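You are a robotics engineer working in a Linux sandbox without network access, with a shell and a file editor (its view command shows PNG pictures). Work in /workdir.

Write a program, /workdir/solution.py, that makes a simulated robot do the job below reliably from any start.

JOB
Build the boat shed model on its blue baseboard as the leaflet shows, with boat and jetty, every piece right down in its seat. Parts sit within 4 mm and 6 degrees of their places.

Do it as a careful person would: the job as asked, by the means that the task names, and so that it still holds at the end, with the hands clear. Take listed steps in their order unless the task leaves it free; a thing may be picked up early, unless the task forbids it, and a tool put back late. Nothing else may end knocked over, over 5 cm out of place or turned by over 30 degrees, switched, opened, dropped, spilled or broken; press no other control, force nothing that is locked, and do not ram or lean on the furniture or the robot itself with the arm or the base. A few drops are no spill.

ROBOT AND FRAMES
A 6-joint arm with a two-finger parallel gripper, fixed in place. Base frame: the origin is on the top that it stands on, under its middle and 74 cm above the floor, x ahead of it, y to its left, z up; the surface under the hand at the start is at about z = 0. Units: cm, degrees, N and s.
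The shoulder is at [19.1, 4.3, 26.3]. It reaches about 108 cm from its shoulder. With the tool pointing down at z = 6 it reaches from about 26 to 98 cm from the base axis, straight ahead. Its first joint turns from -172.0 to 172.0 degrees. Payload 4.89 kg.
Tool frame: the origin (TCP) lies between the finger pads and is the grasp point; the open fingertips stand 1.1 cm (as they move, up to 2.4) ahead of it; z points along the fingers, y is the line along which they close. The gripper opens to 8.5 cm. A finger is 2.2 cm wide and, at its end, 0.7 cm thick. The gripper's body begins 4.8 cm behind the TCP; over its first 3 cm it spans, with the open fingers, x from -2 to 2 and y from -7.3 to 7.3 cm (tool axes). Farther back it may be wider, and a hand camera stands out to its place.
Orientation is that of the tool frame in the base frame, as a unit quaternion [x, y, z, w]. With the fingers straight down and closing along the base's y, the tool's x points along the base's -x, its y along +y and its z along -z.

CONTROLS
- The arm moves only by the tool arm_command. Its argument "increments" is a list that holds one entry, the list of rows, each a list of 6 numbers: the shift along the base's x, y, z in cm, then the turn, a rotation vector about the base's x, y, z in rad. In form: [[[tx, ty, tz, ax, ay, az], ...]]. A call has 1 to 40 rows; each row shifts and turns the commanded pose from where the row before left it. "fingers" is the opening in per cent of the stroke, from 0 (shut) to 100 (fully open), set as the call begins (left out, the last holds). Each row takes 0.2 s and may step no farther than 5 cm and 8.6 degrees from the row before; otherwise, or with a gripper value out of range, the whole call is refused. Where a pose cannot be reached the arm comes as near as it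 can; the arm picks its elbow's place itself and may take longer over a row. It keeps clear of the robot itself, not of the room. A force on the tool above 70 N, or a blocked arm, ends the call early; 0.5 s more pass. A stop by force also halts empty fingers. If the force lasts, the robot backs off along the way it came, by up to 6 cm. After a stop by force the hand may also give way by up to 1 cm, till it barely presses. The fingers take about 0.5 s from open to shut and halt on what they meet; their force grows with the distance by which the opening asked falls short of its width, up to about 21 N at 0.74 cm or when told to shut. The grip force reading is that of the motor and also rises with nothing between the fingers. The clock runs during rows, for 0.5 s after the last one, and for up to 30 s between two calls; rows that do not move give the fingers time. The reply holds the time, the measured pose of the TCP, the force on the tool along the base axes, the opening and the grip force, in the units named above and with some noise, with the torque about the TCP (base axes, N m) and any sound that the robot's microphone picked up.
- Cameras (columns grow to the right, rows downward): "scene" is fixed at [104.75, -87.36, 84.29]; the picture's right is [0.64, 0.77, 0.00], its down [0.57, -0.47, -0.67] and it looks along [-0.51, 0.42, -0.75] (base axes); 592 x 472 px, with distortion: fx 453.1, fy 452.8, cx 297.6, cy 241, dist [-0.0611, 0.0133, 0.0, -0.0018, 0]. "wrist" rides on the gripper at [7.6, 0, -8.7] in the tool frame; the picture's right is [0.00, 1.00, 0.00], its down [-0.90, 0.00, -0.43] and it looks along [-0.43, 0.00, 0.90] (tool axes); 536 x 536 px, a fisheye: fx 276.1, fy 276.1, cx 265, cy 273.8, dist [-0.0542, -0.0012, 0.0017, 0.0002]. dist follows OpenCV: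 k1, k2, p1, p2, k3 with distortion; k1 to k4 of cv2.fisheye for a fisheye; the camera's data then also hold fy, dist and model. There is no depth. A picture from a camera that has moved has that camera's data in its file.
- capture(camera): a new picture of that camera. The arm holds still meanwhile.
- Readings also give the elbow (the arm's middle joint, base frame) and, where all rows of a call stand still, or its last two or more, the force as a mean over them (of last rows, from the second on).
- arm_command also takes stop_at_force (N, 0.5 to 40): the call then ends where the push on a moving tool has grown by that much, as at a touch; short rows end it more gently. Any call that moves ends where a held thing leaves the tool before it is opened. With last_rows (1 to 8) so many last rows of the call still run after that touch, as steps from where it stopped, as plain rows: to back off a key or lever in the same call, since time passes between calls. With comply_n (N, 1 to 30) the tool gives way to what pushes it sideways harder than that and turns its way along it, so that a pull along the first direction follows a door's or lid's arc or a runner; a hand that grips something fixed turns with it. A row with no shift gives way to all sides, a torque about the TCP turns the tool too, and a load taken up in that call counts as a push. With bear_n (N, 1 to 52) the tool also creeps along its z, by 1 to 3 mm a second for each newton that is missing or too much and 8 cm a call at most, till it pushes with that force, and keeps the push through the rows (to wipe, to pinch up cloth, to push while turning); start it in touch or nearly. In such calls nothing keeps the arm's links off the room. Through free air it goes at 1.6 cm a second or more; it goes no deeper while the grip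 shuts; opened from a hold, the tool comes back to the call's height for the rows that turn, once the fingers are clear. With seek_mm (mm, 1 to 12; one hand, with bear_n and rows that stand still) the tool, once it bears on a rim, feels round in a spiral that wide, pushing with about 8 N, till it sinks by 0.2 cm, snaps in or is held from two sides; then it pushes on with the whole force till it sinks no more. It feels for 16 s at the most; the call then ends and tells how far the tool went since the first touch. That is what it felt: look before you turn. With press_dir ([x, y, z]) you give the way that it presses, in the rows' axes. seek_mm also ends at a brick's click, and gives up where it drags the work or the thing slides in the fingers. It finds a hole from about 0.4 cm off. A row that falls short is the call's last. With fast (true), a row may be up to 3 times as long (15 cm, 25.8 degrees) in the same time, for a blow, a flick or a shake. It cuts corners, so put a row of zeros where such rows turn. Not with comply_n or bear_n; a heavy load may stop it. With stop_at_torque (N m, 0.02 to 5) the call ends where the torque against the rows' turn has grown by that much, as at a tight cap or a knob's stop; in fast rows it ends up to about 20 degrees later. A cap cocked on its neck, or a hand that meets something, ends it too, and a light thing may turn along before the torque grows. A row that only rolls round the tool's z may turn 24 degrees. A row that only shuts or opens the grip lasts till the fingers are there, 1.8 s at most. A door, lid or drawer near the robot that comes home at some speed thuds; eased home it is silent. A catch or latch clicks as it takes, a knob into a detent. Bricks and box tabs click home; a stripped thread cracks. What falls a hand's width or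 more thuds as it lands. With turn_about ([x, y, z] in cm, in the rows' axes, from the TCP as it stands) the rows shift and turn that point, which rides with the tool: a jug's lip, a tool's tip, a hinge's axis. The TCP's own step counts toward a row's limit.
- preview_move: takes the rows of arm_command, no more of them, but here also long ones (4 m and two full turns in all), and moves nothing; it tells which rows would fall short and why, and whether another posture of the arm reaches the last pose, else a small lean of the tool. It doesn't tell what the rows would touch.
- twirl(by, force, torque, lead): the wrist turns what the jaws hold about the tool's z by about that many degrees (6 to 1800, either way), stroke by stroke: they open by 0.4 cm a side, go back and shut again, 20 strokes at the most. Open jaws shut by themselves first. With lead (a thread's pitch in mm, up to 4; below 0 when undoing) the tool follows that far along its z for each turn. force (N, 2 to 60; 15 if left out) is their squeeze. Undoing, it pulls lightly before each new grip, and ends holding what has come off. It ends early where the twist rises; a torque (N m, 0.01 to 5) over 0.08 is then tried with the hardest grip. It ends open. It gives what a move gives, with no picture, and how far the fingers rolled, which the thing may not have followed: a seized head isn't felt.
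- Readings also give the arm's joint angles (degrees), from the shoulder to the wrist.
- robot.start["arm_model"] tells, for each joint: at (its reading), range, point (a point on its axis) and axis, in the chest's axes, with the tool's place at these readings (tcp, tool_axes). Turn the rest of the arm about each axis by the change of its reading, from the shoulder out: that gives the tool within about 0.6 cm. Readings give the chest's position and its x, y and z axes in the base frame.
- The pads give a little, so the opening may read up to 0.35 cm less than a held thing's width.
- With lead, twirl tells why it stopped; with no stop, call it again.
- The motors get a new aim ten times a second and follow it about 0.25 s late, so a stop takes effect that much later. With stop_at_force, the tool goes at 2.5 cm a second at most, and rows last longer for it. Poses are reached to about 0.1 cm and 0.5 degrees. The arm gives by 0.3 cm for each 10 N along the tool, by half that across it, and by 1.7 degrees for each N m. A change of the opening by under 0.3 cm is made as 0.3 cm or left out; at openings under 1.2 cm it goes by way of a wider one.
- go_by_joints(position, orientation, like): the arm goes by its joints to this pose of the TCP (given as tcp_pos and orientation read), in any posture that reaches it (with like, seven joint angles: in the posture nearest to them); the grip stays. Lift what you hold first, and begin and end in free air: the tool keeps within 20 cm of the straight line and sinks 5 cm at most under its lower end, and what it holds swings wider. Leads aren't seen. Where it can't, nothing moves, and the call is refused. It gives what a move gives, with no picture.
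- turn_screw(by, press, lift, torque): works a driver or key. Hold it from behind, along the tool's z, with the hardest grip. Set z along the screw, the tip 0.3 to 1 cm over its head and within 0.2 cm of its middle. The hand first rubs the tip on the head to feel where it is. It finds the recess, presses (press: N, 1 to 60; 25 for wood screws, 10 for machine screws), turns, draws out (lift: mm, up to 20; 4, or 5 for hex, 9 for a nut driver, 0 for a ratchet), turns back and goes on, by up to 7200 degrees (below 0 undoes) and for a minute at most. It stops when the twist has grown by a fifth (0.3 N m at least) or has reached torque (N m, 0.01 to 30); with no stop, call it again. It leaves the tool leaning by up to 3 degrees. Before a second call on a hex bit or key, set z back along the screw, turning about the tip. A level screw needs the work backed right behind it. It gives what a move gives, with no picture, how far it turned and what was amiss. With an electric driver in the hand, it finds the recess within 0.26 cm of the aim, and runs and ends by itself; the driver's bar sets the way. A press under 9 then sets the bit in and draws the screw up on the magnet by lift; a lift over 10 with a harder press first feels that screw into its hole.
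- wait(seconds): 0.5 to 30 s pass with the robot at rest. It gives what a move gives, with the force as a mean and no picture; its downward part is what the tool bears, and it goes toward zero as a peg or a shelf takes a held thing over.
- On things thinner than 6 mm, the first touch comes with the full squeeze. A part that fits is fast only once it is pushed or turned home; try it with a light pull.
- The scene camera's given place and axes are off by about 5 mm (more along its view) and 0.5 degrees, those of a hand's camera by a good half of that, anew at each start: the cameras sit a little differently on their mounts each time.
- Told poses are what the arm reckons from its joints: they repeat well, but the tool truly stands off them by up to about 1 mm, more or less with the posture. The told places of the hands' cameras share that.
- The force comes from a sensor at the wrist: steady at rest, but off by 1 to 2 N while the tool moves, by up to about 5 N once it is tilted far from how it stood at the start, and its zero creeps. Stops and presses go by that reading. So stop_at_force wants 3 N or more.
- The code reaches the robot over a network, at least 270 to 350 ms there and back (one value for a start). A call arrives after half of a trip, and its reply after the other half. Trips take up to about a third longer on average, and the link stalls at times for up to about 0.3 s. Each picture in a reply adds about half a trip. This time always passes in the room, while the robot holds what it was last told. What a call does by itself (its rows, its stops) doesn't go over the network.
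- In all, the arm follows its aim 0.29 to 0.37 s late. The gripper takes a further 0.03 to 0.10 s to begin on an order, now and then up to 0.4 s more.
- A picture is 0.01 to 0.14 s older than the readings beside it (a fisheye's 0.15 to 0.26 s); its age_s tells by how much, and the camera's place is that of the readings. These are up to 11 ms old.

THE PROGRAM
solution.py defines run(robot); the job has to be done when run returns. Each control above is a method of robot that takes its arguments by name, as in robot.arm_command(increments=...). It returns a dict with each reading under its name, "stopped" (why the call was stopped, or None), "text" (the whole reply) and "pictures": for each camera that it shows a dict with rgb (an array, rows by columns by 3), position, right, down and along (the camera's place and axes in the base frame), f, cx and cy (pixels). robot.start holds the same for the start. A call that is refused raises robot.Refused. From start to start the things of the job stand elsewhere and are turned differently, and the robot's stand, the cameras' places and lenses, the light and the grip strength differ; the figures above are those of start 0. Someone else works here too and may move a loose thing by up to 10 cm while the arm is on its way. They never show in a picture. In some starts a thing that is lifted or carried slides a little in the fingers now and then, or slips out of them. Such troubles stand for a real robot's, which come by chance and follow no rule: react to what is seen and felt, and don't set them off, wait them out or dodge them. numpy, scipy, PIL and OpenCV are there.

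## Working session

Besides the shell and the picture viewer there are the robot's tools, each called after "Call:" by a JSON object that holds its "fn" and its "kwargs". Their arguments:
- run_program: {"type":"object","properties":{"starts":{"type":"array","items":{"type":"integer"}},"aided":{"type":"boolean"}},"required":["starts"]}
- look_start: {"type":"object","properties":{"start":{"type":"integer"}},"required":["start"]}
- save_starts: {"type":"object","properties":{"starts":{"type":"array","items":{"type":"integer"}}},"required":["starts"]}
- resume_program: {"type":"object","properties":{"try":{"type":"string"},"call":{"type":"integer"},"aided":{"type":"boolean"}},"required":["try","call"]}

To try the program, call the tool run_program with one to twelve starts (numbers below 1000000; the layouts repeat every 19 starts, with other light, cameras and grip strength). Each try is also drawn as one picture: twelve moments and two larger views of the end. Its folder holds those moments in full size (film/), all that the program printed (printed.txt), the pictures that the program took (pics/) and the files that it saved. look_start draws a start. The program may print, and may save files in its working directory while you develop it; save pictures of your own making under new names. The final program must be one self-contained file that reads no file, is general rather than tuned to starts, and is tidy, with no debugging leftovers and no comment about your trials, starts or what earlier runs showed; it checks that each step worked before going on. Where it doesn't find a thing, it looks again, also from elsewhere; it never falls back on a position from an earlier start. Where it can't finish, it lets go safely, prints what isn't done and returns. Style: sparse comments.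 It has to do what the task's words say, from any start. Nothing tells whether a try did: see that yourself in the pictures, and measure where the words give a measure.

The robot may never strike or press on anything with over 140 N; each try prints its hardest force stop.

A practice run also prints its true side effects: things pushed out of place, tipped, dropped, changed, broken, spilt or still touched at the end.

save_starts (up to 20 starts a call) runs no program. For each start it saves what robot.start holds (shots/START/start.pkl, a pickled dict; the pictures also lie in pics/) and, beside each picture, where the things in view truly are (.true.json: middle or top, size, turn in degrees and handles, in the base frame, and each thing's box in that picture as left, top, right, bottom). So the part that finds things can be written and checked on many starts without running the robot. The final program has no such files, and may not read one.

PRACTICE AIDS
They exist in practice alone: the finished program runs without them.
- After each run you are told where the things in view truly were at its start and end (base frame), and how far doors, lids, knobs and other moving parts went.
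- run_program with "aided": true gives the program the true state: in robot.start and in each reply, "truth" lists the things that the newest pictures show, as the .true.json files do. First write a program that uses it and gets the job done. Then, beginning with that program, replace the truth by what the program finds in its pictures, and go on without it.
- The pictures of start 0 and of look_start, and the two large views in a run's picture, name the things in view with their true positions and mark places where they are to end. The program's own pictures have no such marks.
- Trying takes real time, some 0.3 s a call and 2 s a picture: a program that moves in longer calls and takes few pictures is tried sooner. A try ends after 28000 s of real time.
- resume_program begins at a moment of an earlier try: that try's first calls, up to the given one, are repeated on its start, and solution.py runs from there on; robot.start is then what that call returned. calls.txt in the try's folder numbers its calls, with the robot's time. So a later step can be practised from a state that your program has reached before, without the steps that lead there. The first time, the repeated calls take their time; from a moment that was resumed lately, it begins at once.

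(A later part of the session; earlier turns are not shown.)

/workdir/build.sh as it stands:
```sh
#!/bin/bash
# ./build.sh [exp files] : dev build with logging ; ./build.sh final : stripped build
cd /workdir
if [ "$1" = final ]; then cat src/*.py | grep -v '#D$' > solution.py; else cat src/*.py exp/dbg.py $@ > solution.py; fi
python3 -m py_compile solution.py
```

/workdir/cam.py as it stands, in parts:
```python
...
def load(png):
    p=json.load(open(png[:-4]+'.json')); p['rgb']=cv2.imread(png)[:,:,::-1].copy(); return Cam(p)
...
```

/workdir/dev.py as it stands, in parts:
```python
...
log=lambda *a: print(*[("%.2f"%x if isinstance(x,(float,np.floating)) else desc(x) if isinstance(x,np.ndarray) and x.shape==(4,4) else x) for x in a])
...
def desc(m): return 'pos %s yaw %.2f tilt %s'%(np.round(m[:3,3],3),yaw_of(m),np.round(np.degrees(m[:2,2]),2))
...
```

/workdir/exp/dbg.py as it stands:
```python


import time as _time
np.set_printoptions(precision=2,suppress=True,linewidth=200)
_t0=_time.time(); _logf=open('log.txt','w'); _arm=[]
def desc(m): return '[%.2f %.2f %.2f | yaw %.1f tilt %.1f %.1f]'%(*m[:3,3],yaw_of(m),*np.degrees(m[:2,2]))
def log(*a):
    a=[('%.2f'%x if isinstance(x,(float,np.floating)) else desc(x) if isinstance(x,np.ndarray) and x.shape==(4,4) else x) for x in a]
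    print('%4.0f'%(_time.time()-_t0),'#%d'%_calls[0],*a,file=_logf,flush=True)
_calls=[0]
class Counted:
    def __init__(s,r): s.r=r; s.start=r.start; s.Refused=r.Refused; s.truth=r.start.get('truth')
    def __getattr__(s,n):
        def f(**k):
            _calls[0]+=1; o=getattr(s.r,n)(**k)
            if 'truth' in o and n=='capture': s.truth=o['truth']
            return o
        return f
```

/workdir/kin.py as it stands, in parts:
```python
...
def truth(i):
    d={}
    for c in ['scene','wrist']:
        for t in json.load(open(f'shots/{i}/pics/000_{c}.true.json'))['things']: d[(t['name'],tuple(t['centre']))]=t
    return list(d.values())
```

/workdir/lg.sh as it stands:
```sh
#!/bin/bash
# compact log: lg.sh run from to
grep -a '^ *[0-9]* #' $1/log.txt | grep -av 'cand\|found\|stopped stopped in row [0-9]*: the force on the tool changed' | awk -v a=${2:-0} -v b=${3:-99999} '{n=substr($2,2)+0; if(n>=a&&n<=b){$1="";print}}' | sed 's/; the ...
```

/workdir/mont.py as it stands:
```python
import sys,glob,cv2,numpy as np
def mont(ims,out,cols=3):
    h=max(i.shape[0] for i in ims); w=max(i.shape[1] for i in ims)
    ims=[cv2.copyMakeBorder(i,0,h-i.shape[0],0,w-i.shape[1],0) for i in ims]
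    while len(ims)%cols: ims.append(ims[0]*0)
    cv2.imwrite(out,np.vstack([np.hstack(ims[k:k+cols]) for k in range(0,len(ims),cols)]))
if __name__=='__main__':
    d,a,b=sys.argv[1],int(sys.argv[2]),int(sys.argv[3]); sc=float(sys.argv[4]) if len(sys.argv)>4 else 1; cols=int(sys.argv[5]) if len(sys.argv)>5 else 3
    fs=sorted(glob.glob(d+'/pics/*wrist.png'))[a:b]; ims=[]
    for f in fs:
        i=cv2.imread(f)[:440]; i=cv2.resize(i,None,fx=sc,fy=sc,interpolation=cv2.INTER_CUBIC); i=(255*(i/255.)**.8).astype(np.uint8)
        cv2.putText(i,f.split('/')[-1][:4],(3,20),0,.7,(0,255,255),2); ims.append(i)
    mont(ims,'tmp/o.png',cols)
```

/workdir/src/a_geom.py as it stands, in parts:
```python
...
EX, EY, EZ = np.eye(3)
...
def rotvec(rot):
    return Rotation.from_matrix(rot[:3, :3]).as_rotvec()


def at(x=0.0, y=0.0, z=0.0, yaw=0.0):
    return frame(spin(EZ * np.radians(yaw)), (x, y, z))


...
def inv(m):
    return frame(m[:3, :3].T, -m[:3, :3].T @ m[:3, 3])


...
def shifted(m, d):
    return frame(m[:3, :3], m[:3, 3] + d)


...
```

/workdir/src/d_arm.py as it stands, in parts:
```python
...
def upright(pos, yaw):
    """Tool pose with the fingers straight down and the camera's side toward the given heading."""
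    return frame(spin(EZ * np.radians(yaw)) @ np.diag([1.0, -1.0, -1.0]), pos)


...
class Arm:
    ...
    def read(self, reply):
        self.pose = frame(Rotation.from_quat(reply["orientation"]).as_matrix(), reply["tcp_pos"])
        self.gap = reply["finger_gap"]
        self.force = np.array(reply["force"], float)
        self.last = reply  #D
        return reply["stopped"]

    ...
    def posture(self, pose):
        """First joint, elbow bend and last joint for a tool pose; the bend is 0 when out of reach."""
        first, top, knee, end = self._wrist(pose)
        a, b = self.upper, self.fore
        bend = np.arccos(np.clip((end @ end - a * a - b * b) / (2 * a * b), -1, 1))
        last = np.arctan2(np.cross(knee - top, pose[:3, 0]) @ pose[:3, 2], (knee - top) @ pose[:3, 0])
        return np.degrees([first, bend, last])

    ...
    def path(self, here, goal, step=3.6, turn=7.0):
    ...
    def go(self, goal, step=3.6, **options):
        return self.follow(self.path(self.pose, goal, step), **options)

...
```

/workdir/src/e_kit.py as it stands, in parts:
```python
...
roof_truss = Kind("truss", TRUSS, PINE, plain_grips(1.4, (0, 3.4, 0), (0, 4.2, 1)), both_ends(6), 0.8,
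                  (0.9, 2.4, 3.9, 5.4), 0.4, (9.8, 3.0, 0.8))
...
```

```bash
cd /workdir && ./lg.sh runs/012_start8 34 | grep 'PROBE\|after\|down\|push\|reset\|plan\|missed' | cut -c1-120; ./lg.sh runs/012_start8 425
```

```text
 #40 down 0.00 [ 0.01 0.03 -0.01 0.01 0.06 -0.02] [1. 0.2 0.9]
 #44 after [0.05 -0.04 -0.06 | yaw -0.2 tilt -0.4 0.2] 0.83
 #44 plan boat ((-0.9, 0, 1.7), np.float64(1.2), 180, 0, 0, 0) 6.00 True
 #58 down 0.00 [-0.04 0.01 0.03 -0.04 0.02 0.04] [0.1 0.3 0.3]
 #62 after [-0.03 0.02 0.08 | yaw 0.1 tilt -0.2 -0.1] 0.99
 #62 plan door wall ((0, 0, 6.0), 0, 0, 0, 0.0, 0.0) 2.80 True
 #75 PROBE door wall x -0.14 [-0.03 -0.02] -> -0.05 [-0.03 -0.03] depth 0.19 [0.3 0. 0.2] STOP
 #79 PROBE door wall x 0.03 [-0.04 -0.03] -> -0.03 [-0.02 -0.01] depth 0.53 [-1.2 0.1 -0.4]
 #82 PROBE door wall x -0.26 [-0.01 -0.01] -> -0.24 [-0.04 -0.03] depth 0.04 [ 0.2 -0.1 0.8] STOP
 #86 PROBE door wall x 0.13 [-0.03 -0.02] -> 0.13 [-0.03 -0.02] depth 0.02 [-0.3 -0. 1.5] STOP
 #90 PROBE door wall y 0.00 [-0.15 -0.15] -> -0.02 [-0.19 -0.18] depth -0.01 [-0. 0.3 0.5] STOP
 #94 PROBE door wall y -0.01 [0.1 0.11] -> -0.02 [0. 0.01] depth 0.51 [-0.2 -0.6 -0.2]
 #97 PROBE door wall y -0.06 [-0.22 -0.21] -> -0.06 [-0.23 -0.22] depth 0.00 [-0. 0.4 0.6] STOP
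 #101 PROBE door wall y -0.01 [0.11 0.11] -> -0.03 [0.08 0.09] depth 0.47 [ 0.7 -2.6 0.1]
 #104 down 0.00 [-0.03 -0.01 -0.04 -0.02 -0.01 -0.05] [-1. -0.2 0.6]
 #108 after [-0.15 -0.08 -0.13 | yaw 0.1 tilt 0.7 0.2] 0.87
 #108 plan window wall ((0, 0, 6.0), 0, 0, 0, 0.0, 0.0) 2.80 True
 #123 down 0.00 [ 0.01 -0.02 0.03 0.01 -0.05 0.03] [-0.5 -0.4 1.2]
 #127 after [0.25 0.04 0.16 | yaw -0.3 tilt -1.2 -0.5] 0.93
 #127 plan window wall ((0, 0, 6.0), 0, 0, 0, 0.0, 0.0) 2.80 True
 #147 down 0.00 [-0.03 0. -0.01 -0.03 -0.04 -0.02] [0.3 0.2 0.4]
 #151 after [0.28 0.02 0.19 | yaw -0.2 tilt -1.3 -0.3] 0.93
 #151 plan post ((0, 0, 8.5), 0, 0, 0, 0.0, 0.0) 3.60 True
 #166 down 0.80 [-0.07 -0. 0.76 -0.07 -0. 0.75] [ 0.8 -0.7 -0.5]
 #170 after [-0.23 -0.01 -0.29 | yaw -0.0 tilt 0.8 -0.1] 0.84
 #170 plan post ((0, 0, 7.2), 0, 0, 0, 0.0, 0.0) 3.60 True
 #185 down 0.00 [-0.04 0.03 -0.03 -0.04 0.03 -0.03] [0.3 0.3 0.8]
 #189 after [-0.10 0.00 -0.22 | yaw -0.1 tilt 0.2 -0.1] 0.97
 #189 plan post ((0, 0, 7.2), 0, 180, 0, 0.0, 0.0) 2.70 True
 #203 down 0.00 [-0.09 0.06 1.78 -0.09 0.05 1.79] [-0.1 0.1 0.6]
 #210 down 0.00 [-0.04 0.01 -0.05 -0.04 0.01 -0.05] [ 0.4 -0.5 1. ]
 #214 after [0.05 -0.02 -0.19 | yaw 0.0 tilt -0.1 0.2] 0.99
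 #214 plan post ((0, 0, 7.2), 0, 0, 0, 0.0, 0.0) 3.60 True
 #227 PROBE post x -0.13 [0.05 0.05] -> -0.14 [-0. -0.] depth 0.50 [ 0.3 -0.4 0.7]
 #230 PROBE post x 0.07 [0.02 0.02] -> 0.07 [-0.05 -0.05] depth 0.07 [-0.1 -0.2 0.6] STOP
 #234 PROBE post x -0.16 [0.04 0.04] -> -0.15 [0.01 0.01] depth 0.50 [1.3 0.2 0.8]
 #237 PROBE post x 0.17 [0.04 0.04] -> 0.17 [0.05 0.05] depth 0.09 [-0.2 0.3 0.8] STOP
 #241 PROBE post y -0.01 [-0.13 -0.12] -> -0.12 [-0.02 -0.02] depth 0.52 [-1.4 0.3 0.3]
 #244 PROBE post y -0.02 [0.12 0.12] -> -0.07 [0.04 0.04] depth 0.52 [-0.6 -0.7 -0.4]
 #247 PROBE post y -0.09 [-0.15 -0.15] -> -0.09 [-0.22 -0.22] depth 0.10 [-0.4 0.3 1.3] STOP
 #251 PROBE post y -0.02 [0.14 0.15] -> -0.05 [0.03 0.03] depth 0.45 [-0.6 -2.7 1.2]
 #256 down 0.00 [ 0.02 0.06 -0.12 0.02 0.06 -0.12] [-0.4 -0.1 1.5]
 #260 after [-0.09 0.01 -0.19 | yaw -0.1 tilt 0.1 -0.2] 0.91
 #260 plan post ((0, 0, 7.2), 0, 0, 0, 0.0, 0.0) 2.70 True
 #274 down 0.00 [-0.09 0.01 -0.08 -0.09 0. -0.08] [ 1.2 -0.9 1.3]
 #278 after [-0.24 -0.00 -0.48 | yaw -0.0 tilt 0.3 -0.1] 1.00
 #278 plan post ((0, 0, 7.2), 0, 0, 0, 0.0, 0.0) 3.60 True
 #292 down 0.00 [-0.09 0.03 -0.07 -0.09 0.03 -0.07] [ 0.7 -0.5 1. ]
 #296 after [-0.19 0.00 -0.50 | yaw 0.2 tilt 0.1 -0.1] 0.99
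 #296 plan beam ((0, 0, 0.25), 0, 0, 0, 0.0, 0.0) 4.00 True
 #309 PROBE beam x -0.07 [0.05 0.12] -> -0.10 [0.07 0.13] depth 0.49 [-0.5 0.5 -0.8]
 #313 PROBE beam x 0.14 [0.01 0.05] -> 0.14 [0. 0.04] depth 0.49 [-0.3 0.1 -0.8]
 #317 PROBE beam x -0.18 [-0. 0.08] -> -0.14 [0.01 0.1 ] depth 0.45 [ 0.3 0.2 -0. ]
 #321 PROBE beam x 0.20 [0. 0.09] -> 0.18 [0.04 0.13] depth 0.01 [-0.5 0. 1.2] STOP
 #325 PROBE beam y -0.01 [-0.1 -0. ] -> 0.01 [-0.12 -0.02] depth 0.50 [-0.2 1.1 -0.1]
 #329 PROBE beam y 0.02 [0.06 0.16] -> 0.04 [0.06 0.16] depth 0.48 [ 0.1 0. -0. ]
 #333 PROBE beam y 0.00 [-0.13 -0.02] -> 0.01 [-0.15 -0.04] depth 0.50 [ 0.2 0.9 -0.4]
 #337 PROBE beam y 0.02 [0.2 0.32] -> 0.02 [0.19 0.3 ] depth 0.02 [0.1 0.2 0.8] STOP
 #348 down 0.00 [-0.04 -0.06 -0.12 -0.04 0.03 -0.09] [0. 0. 0.3]
 #352 after [0.01 -0.02 -0.14 | yaw 0.2 tilt -0.0 0.1] 0.88
 #352 plan beam ((0, 0, 0.25), 0, 0, 0, 0.0, 0.0) 4.00 True
 #374 down 0.00 [ 0.03 -0.1 -0.12 0.03 0.04 -0.06] [-0.5 0.1 1.2]
 #378 after [0.01 -0.02 -0.13 | yaw 0.4 tilt -0.0 0.1] 0.95
 #378 plan truss ((0, 0, 3.4), 0, 0, 0, 0.0, 0.0) 3.60 True
 #391 PROBE truss x -0.16 [-0.04 -0.04] -> -0.11 [0.01 0. ] depth 0.54 [0.1 0.2 0.6]
 #395 PROBE truss x 0.06 [0.06 0.04] -> 0.09 [0.06 0.04] depth 0.52 [ 0.2 -0.3 -0.7]
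 #399 PROBE truss x -0.21 [ 0. -0.01] -> -0.21 [0.02 0.01] depth 0.59 [-0.4 -0.2 0.3]
 #403 PROBE truss x 0.12 [-0. -0.01] -> 0.12 [-0. -0.01] depth 0.52 [-0.6 0.4 -0.4]
 #407 PROBE truss y -0.04 [-0.15 -0.16] -> -0.04 [-0.14 -0.15] depth 0.56 [-0.2 0.7 -0.5]
 #411 PROBE truss y 0.01 [0.07 0.06] -> 0.01 [0.09 0.07] depth 0.51 [-0.1 -0.4 -0.1]
 #415 PROBE truss y -0.02 [-0.15 -0.16] -> -0.03 [-0.15 -0.15] depth 0.50 [0.2 0.1 0.3]
 #419 PROBE truss y -0.02 [0.2 0.19] -> -0.01 [0.16 0.15] depth 0.03 [0.2 0.2 1.3] STOP
 #424 down 0.00 [-0.03 -0.01 -0.13 -0.03 -0.01 -0.13] [-0.8 -0.1 1.6]
 #428 after [0.04 -0.00 -0.11 | yaw -0.1 tilt 0.0 -0.1] 0.99
 #428 plan truss ((0, 0, 3.4), 0, 0, 0, 0.0, 0.0) 3.60 True
 #445 down 0.00 [-0.02 -0.03 -0.12 0.02 -0.03 -0.13] [ 0.5 -0.1 1.5]
 #449 after [0.02 -0.01 -0.12 | yaw 0.1 tilt -0.0 -0.2] 0.99
 #449 plan truss ((0, 0, 3.4), 0, 0, -12, 0.0, 0.0) 3.60 True
 #450 aim reset 11.50 1.05
 #452 aim reset 1.75 1.04
 #453 aim reset 15.50 1.06
 #425 hold [ 0.01 -0.03 -0.02 0.08 0.14 0.01] 1.00 142 [1. 1. 1.]
 #425 hold [ 0.01 -0.03 -0.02 0.08 0.15 0.02] 1.00 142 [1. 1. 1.]
 #425 board [0.02 0.03 -0.01 | yaw -0.0 tilt 0.1 0.0] 0.96 268 [1. 0.92 0.93]
 #425 seated [-0.03 -0.06 -0.12 -0.03 -0.06 -0.11] [-0.8 -0.1 1.6]
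 #428 board [-0.02 0.00 0.01 | yaw 0.1 tilt -0.1 -0.0] 0.90 297 [1. 0.84 0.85]
 #428 after [0.04 -0.00 -0.11 | yaw -0.1 tilt 0.0 -0.1] 0.99
 #428 plan truss ((0, 0, 3.4), 0, 0, 0, 0.0, 0.0) 3.60 True
 #430 refit truss [0.02 -0.09 0.06 | yaw 0.1 tilt -0.1 -0.1] 0.98 226 [1. 0.98 1. 0.99 1. 0.97] 0.94
 #433 gripped 1.40 [0.2 0.2 1. ] [-0.03 -0.04 0.01 | yaw 0.1 tilt -0.4 0.1]
 #436 hold [-0.01 -0.01 -0.02 0.19 -0.03 -0.06] 1.00 140 [1. 1. 1.]
 #436 hold [-0.01 -0.01 -0.02 0.19 -0.03 -0.06] 1.00 140 [1. 1. 1.]
 #436 board [0.04 -0.03 -0.01 | yaw -0.1 tilt 0.1 -0.0] 0.89 254 [0.86 0.88 0.88]
 #439 hold [-0.01 -0.01 0.01 0.01 -0.04 -0.04] 0.97 140 [0.99 0.95 0.83]
 #439 hold [-0.01 -0.01 0.01 0.01 -0.04 -0.04] 0.97 140 [0.99 0.95 0.83]
 #439 board [-0.04 0.03 -0.02 | yaw 0.1 tilt -0.0 0.0] 0.93 263 [0.96 0.89 0.88]
 #444 aimed [-0.01 -0.04 1.05 0.03 -0.04 1.01]
 #445 down 0.00 [-0.02 -0.03 -0.12 0.02 -0.03 -0.13] [ 0.5 -0.1 1.5]
 #446 hold [ 0.01 -0. -0.05 0.02 0.01 0.16] 1.00 140 [1. 1. 1.]
 #446 hold [ 0.01 -0. -0.05 0.02 0.01 0.16] 1.00 140 [1. 1. 1.]
 #446 board [-0.00 -0.02 0.02 | yaw -0.0 tilt 0.0 -0.0] 0.92 265 [0.91 0.89 0.87]
 #446 seated [-0.01 -0.02 -0.09 0.01 -0.02 -0.1 ] [ 0.5 -0.1 1.5]
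 #449 board [0.03 -0.00 0.02 | yaw -0.0 tilt 0.0 -0.0] 0.90 256 [0.9 0.88 0.86]
 #449 after [0.02 -0.01 -0.12 | yaw 0.1 tilt -0.0 -0.2] 0.99
 #449 plan truss ((0, 0, 3.4), 0, 0, -12, 0.0, 0.0) 3.60 True
 #450 aim reset 11.50 1.05
 #451 refit truss [0.01 -0.03 0.02 | yaw 0.0 tilt -0.0 -0.1] 0.92 339 [1. 0.88 0.99 0.77 0.99 0.99] 0.92
 #452 aim reset 1.75 1.04
 #453 aim reset 15.50 1.06
 #454 gripped 0.00 [-0.3 -0.2 0. ] [3.09 1.62 -15.10 | yaw 0.2 tilt -1.0 0.2]
```

View /workdir/runs/012_start8/film.png

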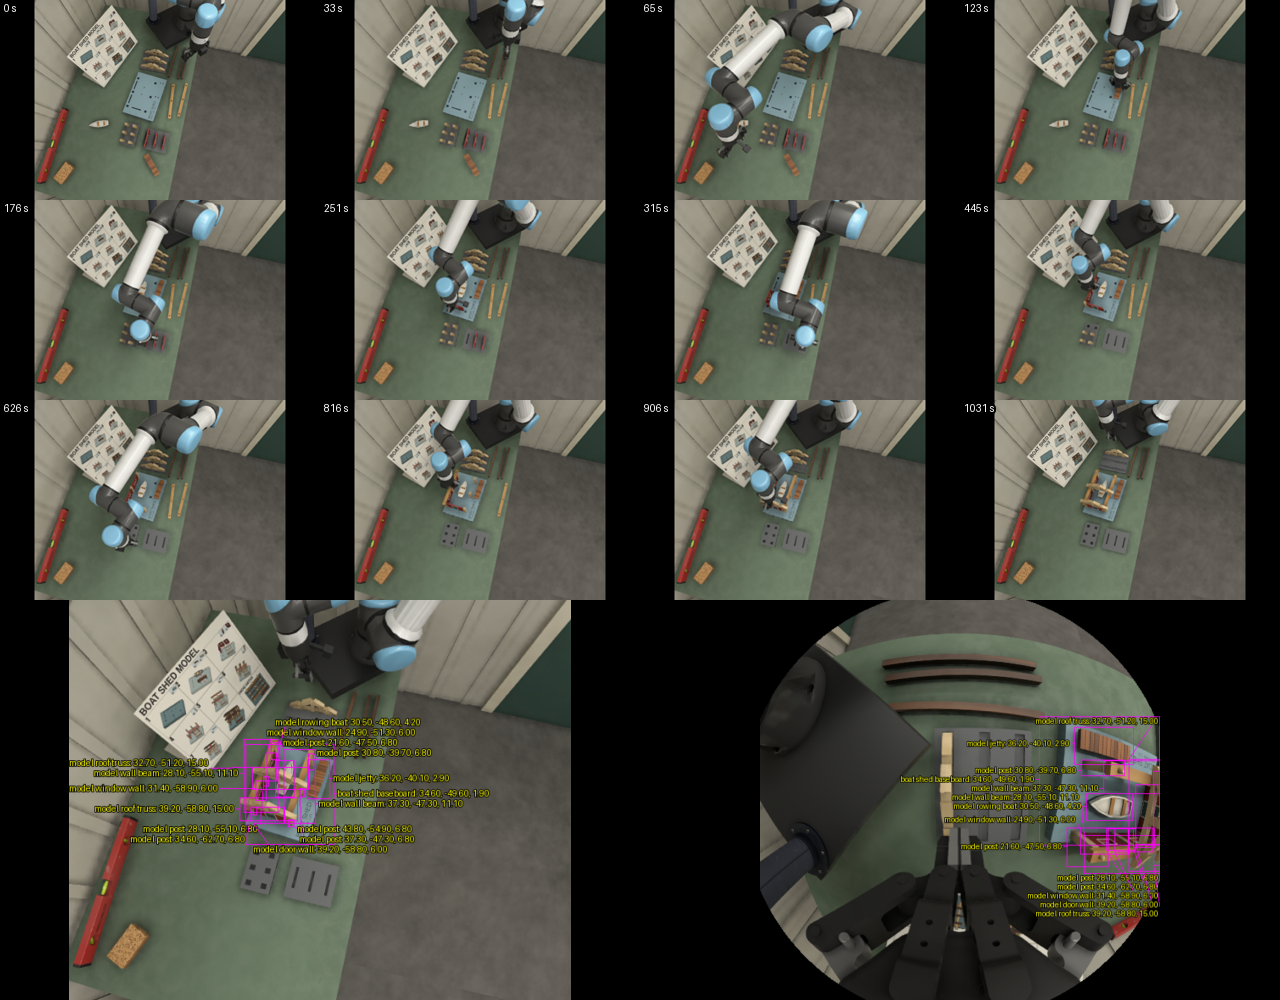

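```bash
cd /workdir && cat > exp/e7.py <<'E'


def run(robot):
    a=Arm(robot); log(a.pose)
    T=at(yaw=135)@at(-27.5,11,.4)
    T=at(11.7,-27.2,.4,135+90); 
    def pv(poses):
        rows=[];p=a.pose
        for q in poses: rows.append(np.r_[q[:3,3]-p[:3,3],rotvec(q@inv(p))].round(3).tolist()); p=q
        r=robot.preview_move(increments=[rows]); return r
    a.go(upright((22,-38,25),135))
    first=True
    for T in (at(11.7,-27.2,.4,45),):
      for g in roof_truss.grips:
        tool=T@g.tool
        up=shifted(tool,EZ*8); mid=a.path(a.pose,up,20,60)
        r=pv(mid+[tool])
        if first: log({k:v for k,v in r.items() if k!='text'}); first=False
        log(g.desc,tool,a.posture(tool),r['text'][:420].replace('\n',' '))
E
./build.sh exp/e7.py; python3 - <<'E'
import pickle,numpy as np
exec(open('/workdir/dev.py').read())
L,m,b=pickle.load(open('/workdir/runs/012_start8/log.pkl','rb'))
print(desc(L[-1][0]),L[-1][0][:3,2]); print(desc(L[-2][0]))
E
grep -a found runs/012_start8/log.txt | cut -c1-100
```

```text
pos [ 12.4  -28.83  22.46] yaw 44.81 tilt [8.02 7.5 ] [ 0.14   0.131 -0.981]
pos [ 32.64 -51.19  22.48] yaw 40.60 tilt [-0.14 -0.29]
  70 #26 found truss [19.38 -34.98 0.44 | yaw 45.0 tilt 0.1 0.0] 0.83
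  70 #26 found truss [15.45 -31.06 0.43 | yaw 45.0 tilt 0.4 -0.2] 0.81
  70 #26 found truss [11.55 -27.18 0.38 | yaw 45.0 tilt 0.1 -0.0] 0.79
  70 #26 found beam [48.96 -30.09 0.05 | yaw 132.9 tilt 0.1 -0.1] 0.87
  70 #26 found beam [45.89 -36.86 0.02 | yaw 140.6 tilt 0.1 -0.1] 0.87
  71 #26 found purlin [22.24 -20.04 0.05 | yaw 131.9 tilt -0.1 -0.2] 0.84
  71 #26 found purlin [27.90 -13.30 0.05 | yaw 134.1 tilt -0.0 -0.1] 0.84
  71 #26 found purlin [26.31 -15.90 0.05 | yaw 135.1 tilt 0.1 0.1] 0.83
  72 #26 found door wall [58.63 -62.13 0.51 | yaw 134.8 tilt 0.2 0.0] 0.74
  73 #26 found window wall [62.16 -58.60 0.58 | yaw 135.1 tilt 0.0 0.0] 0.76
  73 #26 found window wall [65.71 -55.09 0.54 | yaw 135.1 tilt -0.1 -0.0] 0.73
  77 #26 found post [49.27 -64.94 0.40 | yaw 43.9 tilt -0.0 0.1] 0.72
  77 #26 found post [55.91 -71.53 0.38 | yaw 43.7 tilt -0.1 -0.2] 0.70
  77 #26 found post [49.23 -71.68 0.40 | yaw 44.3 tilt -0.3 0.2] 0.70
  77 #26 found post [52.54 -74.97 0.38 | yaw 43.6 tilt -0.2 0.1] 0.68
  77 #26 found post [52.61 -68.29 0.41 | yaw 44.0 tilt -0.2 0.3] 0.68
  77 #26 found post [45.91 -68.35 0.37 | yaw 45.0 tilt -0.3 0.1] 0.65
  78 #26 found jetty [72.56 -67.61 0.04 | yaw 0.1 tilt 0.0 -0.2] 0.84
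  79 #26 found boat [35.06 -83.52 0.03 | yaw -113.1 tilt -0.1 0.0] 0.94
```

Call:
{"fn": "run_program", "kwargs": {"starts": [8], "aided": true}}

```text
start 8: the program ran to its end; ended at 7 s after 13 calls; force stops 0; side effects: none; picture: runs/013_start8/film.png
truly, at the start (base frame, cm): boat shed baseboard middle [34.6, -49.6, 1.9], turned 130.0 degrees; model post middle [52.6, -75.0, 6.2], turned 135.0 degrees; model post middle [49.2, -71.7, 6.2], turned 135.0 degrees; model post middle [45.9, -68.4, 6.2], turned 135.0 degrees; model post middle [56.0, -71.6, 6.2], turned 135.0 degrees; model post middle [52.6, -68.3, 6.2], turned 135.0 degrees; model post middle [49.3, -65.0, 6.2], turned 135.0 degrees; model window wall middle [65.8, -55.1, 4.7], turned 135.0 degrees; model window wall middle [62.2, -58.7, 4.7], turned 135.0 degrees; model door wall middle [58.7, -62.2, 4.7], turned 135.0 degrees; model rowing boat middle [35.1, -83.6, 1.2], turned -113.0 degrees; model jetty middle [72.6, -67.7, 1.9], turned -180.0 degrees; model wall beam middle [49.0, -30.1, 0.6], turned 133.0 degrees; model wall beam middle [46.0, -36.9, 0.6], turned 140.0 degrees; model roof truss middle [19.5, -35.0, 3.8], turned 135.0 degrees; model roof truss middle [15.6, -31.1, 3.8], turned 135.0 degrees
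truly, at the end (base frame, cm): boat shed baseboard middle [34.6, -49.6, 1.9], turned 130.0 degrees; model post middle [52.6, -75.0, 6.2], turned 135.0 degrees; model post middle [49.2, -71.7, 6.2], turned 135.0 degrees; model post middle [45.9, -68.4, 6.2], turned 135.0 degrees; model post middle [56.0, -71.6, 6.2], turned 135.0 degrees; model post middle [52.6, -68.3, 6.2], turned 135.0 degrees; model post middle [49.3, -65.0, 6.2], turned 135.0 degrees; model window wall middle [65.8, -55.1, 4.7], turned 135.0 degrees; model window wall middle [62.2, -58.7, 4.7], turned 135.0 degrees; model door wall middle [58.7, -62.2, 4.7], turned 135.0 degrees; model rowing boat middle [35.1, -83.6, 1.2], turned -113.0 degrees; model jetty middle [72.6, -67.7, 1.9], turned -180.0 degrees; model wall beam middle [49.0, -30.1, 0.6], turned 133.0 degrees; model wall beam middle [46.0, -36.9, 0.6], turned 140.0 degrees; model roof truss middle [19.5, -35.0, 3.8], turned 135.0 degrees; model roof truss middle [15.6, -31.1, 3.8], turned 135.0 degrees
```

```bash
cd /workdir && cat runs/013_start8/log.txt | cut -c1-700
```

```text
   0 #0 [38.42 -20.30 29.38 | yaw 180.0 tilt 0.0 0.0]
   4 #0 {'stopped': None, 'would fall short': "row 3 (row 3: the arm would meet the robot's body; short by 0.8 cm and 0.0 degrees; no clear posture reaches the last pose from here; it does with the tool turned by [11.0, 11.0, 0.0] degrees about the base axes)", 'truth': [{'name': 'boat shed baseboard', 'centre': [34.6, -49.6, 1.9], 'size': [29.0, 20.0, 3.7], 'yaw': 130.0, 'tilt': 0, 'foot_top_z': [0.0, 3.7]}, {'name': 'model post', 'centre': [52.6, -75.0, 6.2], 'size': [1.4, 1.4, 11.6], 'yaw': 135.0, 'tilt': 0, 'foot_top_z': [0.4, 12.0]}, {'name': 'model post', 'centre': [49.2, -71.7, 6.2], 'size': [1.4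, 1.4, 11.6], 'yaw': 135.0, 'tilt': 0, 'foot_top_z': [0.4, 12.0]}, {'name': 'model post', 
   4 #0 ((0, 0, 3.4), 0, 0, 0, 0.0, 0.0) [11.70 -27.20 6.20 | yaw 45.0 tilt 0.0 0.0] [-107.01  159.48   27.99] would fall short: row 3 (row 3: the arm would meet the robot's body; short by 0.8 cm and 0.0 degrees; no clear posture reaches the last pose from here; it does with the tool turned by [11.0, 11.0, 0.0] degrees about the base axes)
   5 #0 ((0, 0, 3.4), 0, 180, 0, 0.0, 0.0) [11.70 -27.20 6.20 | yaw -135.0 tilt 0.0 0.0] [-107.01  159.48 -152.01] would fall short: row 3 (row 3: the arm would meet the robot's body; short by 0.8 cm and 0.0 degrees; no clear posture reaches the last pose from here; it does with the tool turned by [0.0, 15.0, 0.0] degrees about the base axes)
   5 #0 ((0, 0, 3.4), 0, 0, -12, 0.0, 0.0) [11.35 -27.55 6.15 | yaw 45.0 tilt 8.4 8.4] [-112.19  153.34   22.36] would fall short: row 2, 3 (row 2: the arm would meet the robot's body; short by 1.5 cm and 8.0 degrees; no clear posture reaches the last pose from here; it does with the tool turned by [10.0, 10.0, 3.0] degrees about the base axes)
   6 #0 ((0, 0, 3.4), 0, 0, 12, 0.0, 0.0) [12.05 -26.85 6.15 | yaw 45.0 tilt -8.4 -8.4] [-99.72 164.32  34.68] would fall short: row 3 (row 3: the arm would meet the robot's body; short by 7.9 cm and 0.0 degrees; no clear posture reaches the last pose from here; it does with the tool turned by [10.0, 10.0, -3.0] degrees about the base axes)
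   6 #0 ((0, 0, 3.4), 0, 180, -12, 0.0, 0.0) [11.35 -27.55 6.15 | yaw -135.0 tilt 8.4 8.4] [-112.19  153.34 -157.64] would fall short: row 2, 3 (row 2: the arm would meet the robot's body; short by 1.5 cm and 8.0 degrees; no clear posture reaches the last pose from here; it does with the tool turned by [0.0, 15.0, 2.0] degrees about the base axes)
   6 #0 ((0, 0, 3.4), 0, 180, 12, 0.0, 0.0) [12.05 -26.85 6.15 | yaw -135.0 tilt -8.4 -8.4] [ -99.72  164.32 -145.32] would fall short: row 3 (row 3: the arm would meet the robot's body; short by 8.0 cm and 0.0 degrees; no clear posture reaches the last pose from here; it does with the tool turned by [10.0, 10.0, -3.0] degrees about the base axes)
   7 #0 ((0, 0, 4.2), 0, 0, 0, 0.0, 0.0) [11.70 -27.20 7.00 | yaw 45.0 tilt 0.0 0.0] [-107.01  159.13   27.99] every row is in reach
   8 #0 ((0, 0, 4.2), 0, 180, 0, 0.0, 0.0) [11.70 -27.20 7.00 | yaw -135.0 tilt 0.0 0.0] [-107.01  159.13 -152.01] every row is in reach
   8 #0 ((0, 0, 4.2), 0, 0, -12, 0.0, 0.0) [11.35 -27.55 6.95 | yaw 45.0 tilt 8.4 8.4] [-112.19  152.99   22.36] would fall short: row 2, 3 (row 2: the arm would meet the robot's body; short by 1.5 cm and 8.0 degrees; no clear posture reaches the last pose from here; it does with the tool turned by [10.0, 10.0, 3.0] degrees about the base axes)
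   9 #0 ((0, 0, 4.2), 0, 0, 12, 0.0, 0.0) [12.05 -26.85 6.95 | yaw 45.0 tilt -8.4 -8.4] [-99.72 164.1   34.68] would fall short: row 3 (row 3: the arm would meet the robot's body; short by 7.1 cm and 0.0 degrees; no clear posture reaches the last pose from here; it does with the tool turned by [10.0, 10.0, -3.0] degrees about the base axes)
   9 #0 ((0, 0, 4.2), 0, 180, -12, 0.0, 0.0) [11.35 -27.55 6.95 | yaw -135.0 tilt 8.4 8.4] [-112.19  152.99 -157.64] would fall short: row 2, 3 (row 2: the arm would meet the robot's body; short by 1.5 cm and 8.0 degrees; no clear posture reaches the last pose from here; it does with the tool turned by [0.0, 15.0, 2.0] degrees about the base axes)
  10 #0 ((0, 0, 4.2), 0, 180, 12, 0.0, 0.0) [12.05 -26.85 6.95 | yaw -135.0 tilt -8.4 -8.4] [ -99.72  164.1  -145.32] would fall short: row 3 (row 3: the arm would meet the robot's body; short by 7.3 cm and 0.0 degrees; no clear posture reaches the last pose from here; it does with the tool turned by [10.0, 10.0, -3.0] degrees about the base axes)
```

```bash
cd /workdir && cat t11.py kin.py; python3 - <<'E'
import cv2,glob
from mont import mont
ims=[]
for s in (5,7,13,16):
    f=glob.glob('shots/%d/pics/*scene.png'%s)[0]; i=cv2.imread(f)[230:472,0:380]; i=cv2.resize(i,None,fx=2,fy=2,interpolation=cv2.INTER_CUBIC); cv2.putText(i,str(s),(5,25),0,.9,(0,255,255),2); ims.append(i)
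mont(ims,'tmp/o.png',2)
from kin import truth
import numpy as np
for s in range(19):
    o=''
    for t in truth(s):
        if 'rowing' in t['name'] or 'jetty' in t['name']:
            x,y=t['centre'][:2]; o+=' %s (%.0f,%.0f) r %.1f off-radial %.0f |'%(t['name'][6:],x,y,np.hypot(x-6,y),abs((t['yaw']-np.degrees(np.arctan2(y,x-6))+90)%180-90))
    print(s,o)
E
```

```text
from dev import *
from kin import truth
import time
class R: pass
for i in range(19):
    r=R(); r.start=pickle.load(open('shots/%d/start.pkl'%i,'rb')); b=Builder(r)
    T=at(yaw=135)
    for t in truth(i):
        if 'baseboard' in t['name']: b.board=at(*t['centre'][:2],3,t['yaw'])
        for n,k in (('rowing',rowing_boat),('jetty',jetty)):
            if n in t['name'] and not b.loose(k): b.parts.append(Part(k,at(*t['centre'][:2],0,t['yaw'])))
    for u in (-90.2,-85.5,-80.8):
        for v in (11,15.85): b.parts.append(Part(post,T@at(u,v,.4))); b.racks.append((post.rack,b.parts[-1].pose))
    for v,k in ((2.45,door_wall),(-2.5,window_wall),(-7.57,window_wall)): b.parts.append(Part(k,T@at(-85.5,v,.5))); b.racks.append((k.rack,b.parts[-1].pose))
    o='%d'%i
    for k,seat in STEPS[:2]:
        t0=time.time()
        try:
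            turn,g,gap,direct=b.plan(b.loose(k)[0],seat); o+=' | %s x %.1f flip %d pitch %d roll %d skew %d gap %.1f %s j6 %.0f'%(k.name,g.desc[0][0],*g.desc[2:],gap,direct,b.arm.posture(b.loose(k)[0].pose@turn@g.tool)[2])
        except Failed as e: o+=' | %s NONE'%k.name
        o+=' %.1fs'%(time.time()-t0)
    print(o)
import numpy as np,pickle,json
from scipy.spatial.transform import Rotation as Rot
def truth(i):
    d={}
    for c in ['scene','wrist']:
        for t in json.load(open(f'shots/{i}/pics/000_{c}.true.json'))['things']: d[(t['name'],tuple(t['centre']))]=t
    return list(d.values())
0  rowing boat (57,-81) r 95.9 off-radial 90 | jetty (69,-74) r 96.8 off-radial 43 |
1  rowing boat (55,-87) r 99.8 off-radial 9 | jetty (70,-82) r 103.8 off-radial 47 |
2  rowing boat (59,-82) r 98.0 off-radial 14 | jetty (71,-73) r 97.9 off-radial 85 |
3  rowing boat (61,-82) r 98.2 off-radial 65 | jetty (79,-72) r 102.2 off-radial 44 |
4  rowing boat (63,-80) r 98.2 off-radial 73 | jetty (81,-69) r 101.4 off-radial 1 |
5  rowing boat (61,-88) r 103.2 off-radial 90 | jetty (77,-65) r 96.6 off-radial 79 |
6  rowing boat (50,-85) r 95.3 off-radial 34 | jetty (70,-72) r 96.3 off-radial 83 |
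7  rowing boat (61,-89) r 104.3 off-radial 62 | jetty (79,-74) r 104.4 off-radial 24 |
8  rowing boat (35,-84) r 88.5 off-radial 42 | jetty (73,-68) r 95.0 off-radial 45 |
9  rowing boat (71,-83) r 105.1 off-radial 9 | jetty (76,-71) r 99.2 off-radial 78 |
10  rowing boat (61,-84) r 100.7 off-radial 67 | jetty (72,-70) r 95.8 off-radial 3 |
11  rowing boat (66,-84) r 103.3 off-radial 7 | jetty (76,-75) r 102.2 off-radial 61 |
12  rowing boat (66,-77) r 97.2 off-radial 90 | jetty (80,-75) r 105.9 off-radial 59 |
13  rowing boat (67,-83) r 103.4 off-radial 71 | jetty (74,-69) r 97.2 off-radial 11 |
14  rowing boat (64,-83) r 101.0 off-radial 18 | jetty (74,-76) r 102.0 off-radial 34 |
15  rowing boat (63,-80) r 98.5 off-radial 37 | jetty (78,-70) r 101.1 off-radial 33 |
16  rowing boat (68,-83) r 103.3 off-radial 86 | jetty (72,-68) r 95.0 off-radial 88 |
17  rowing boat (55,-89) r 101.9 off-radial 27 | jetty (69,-78) r 100.4 off-radial 64 |
18  rowing boat (46,-88) r 96.5 off-radial 72 | jetty (68,-74) r 97.2 off-radial 47 |
```

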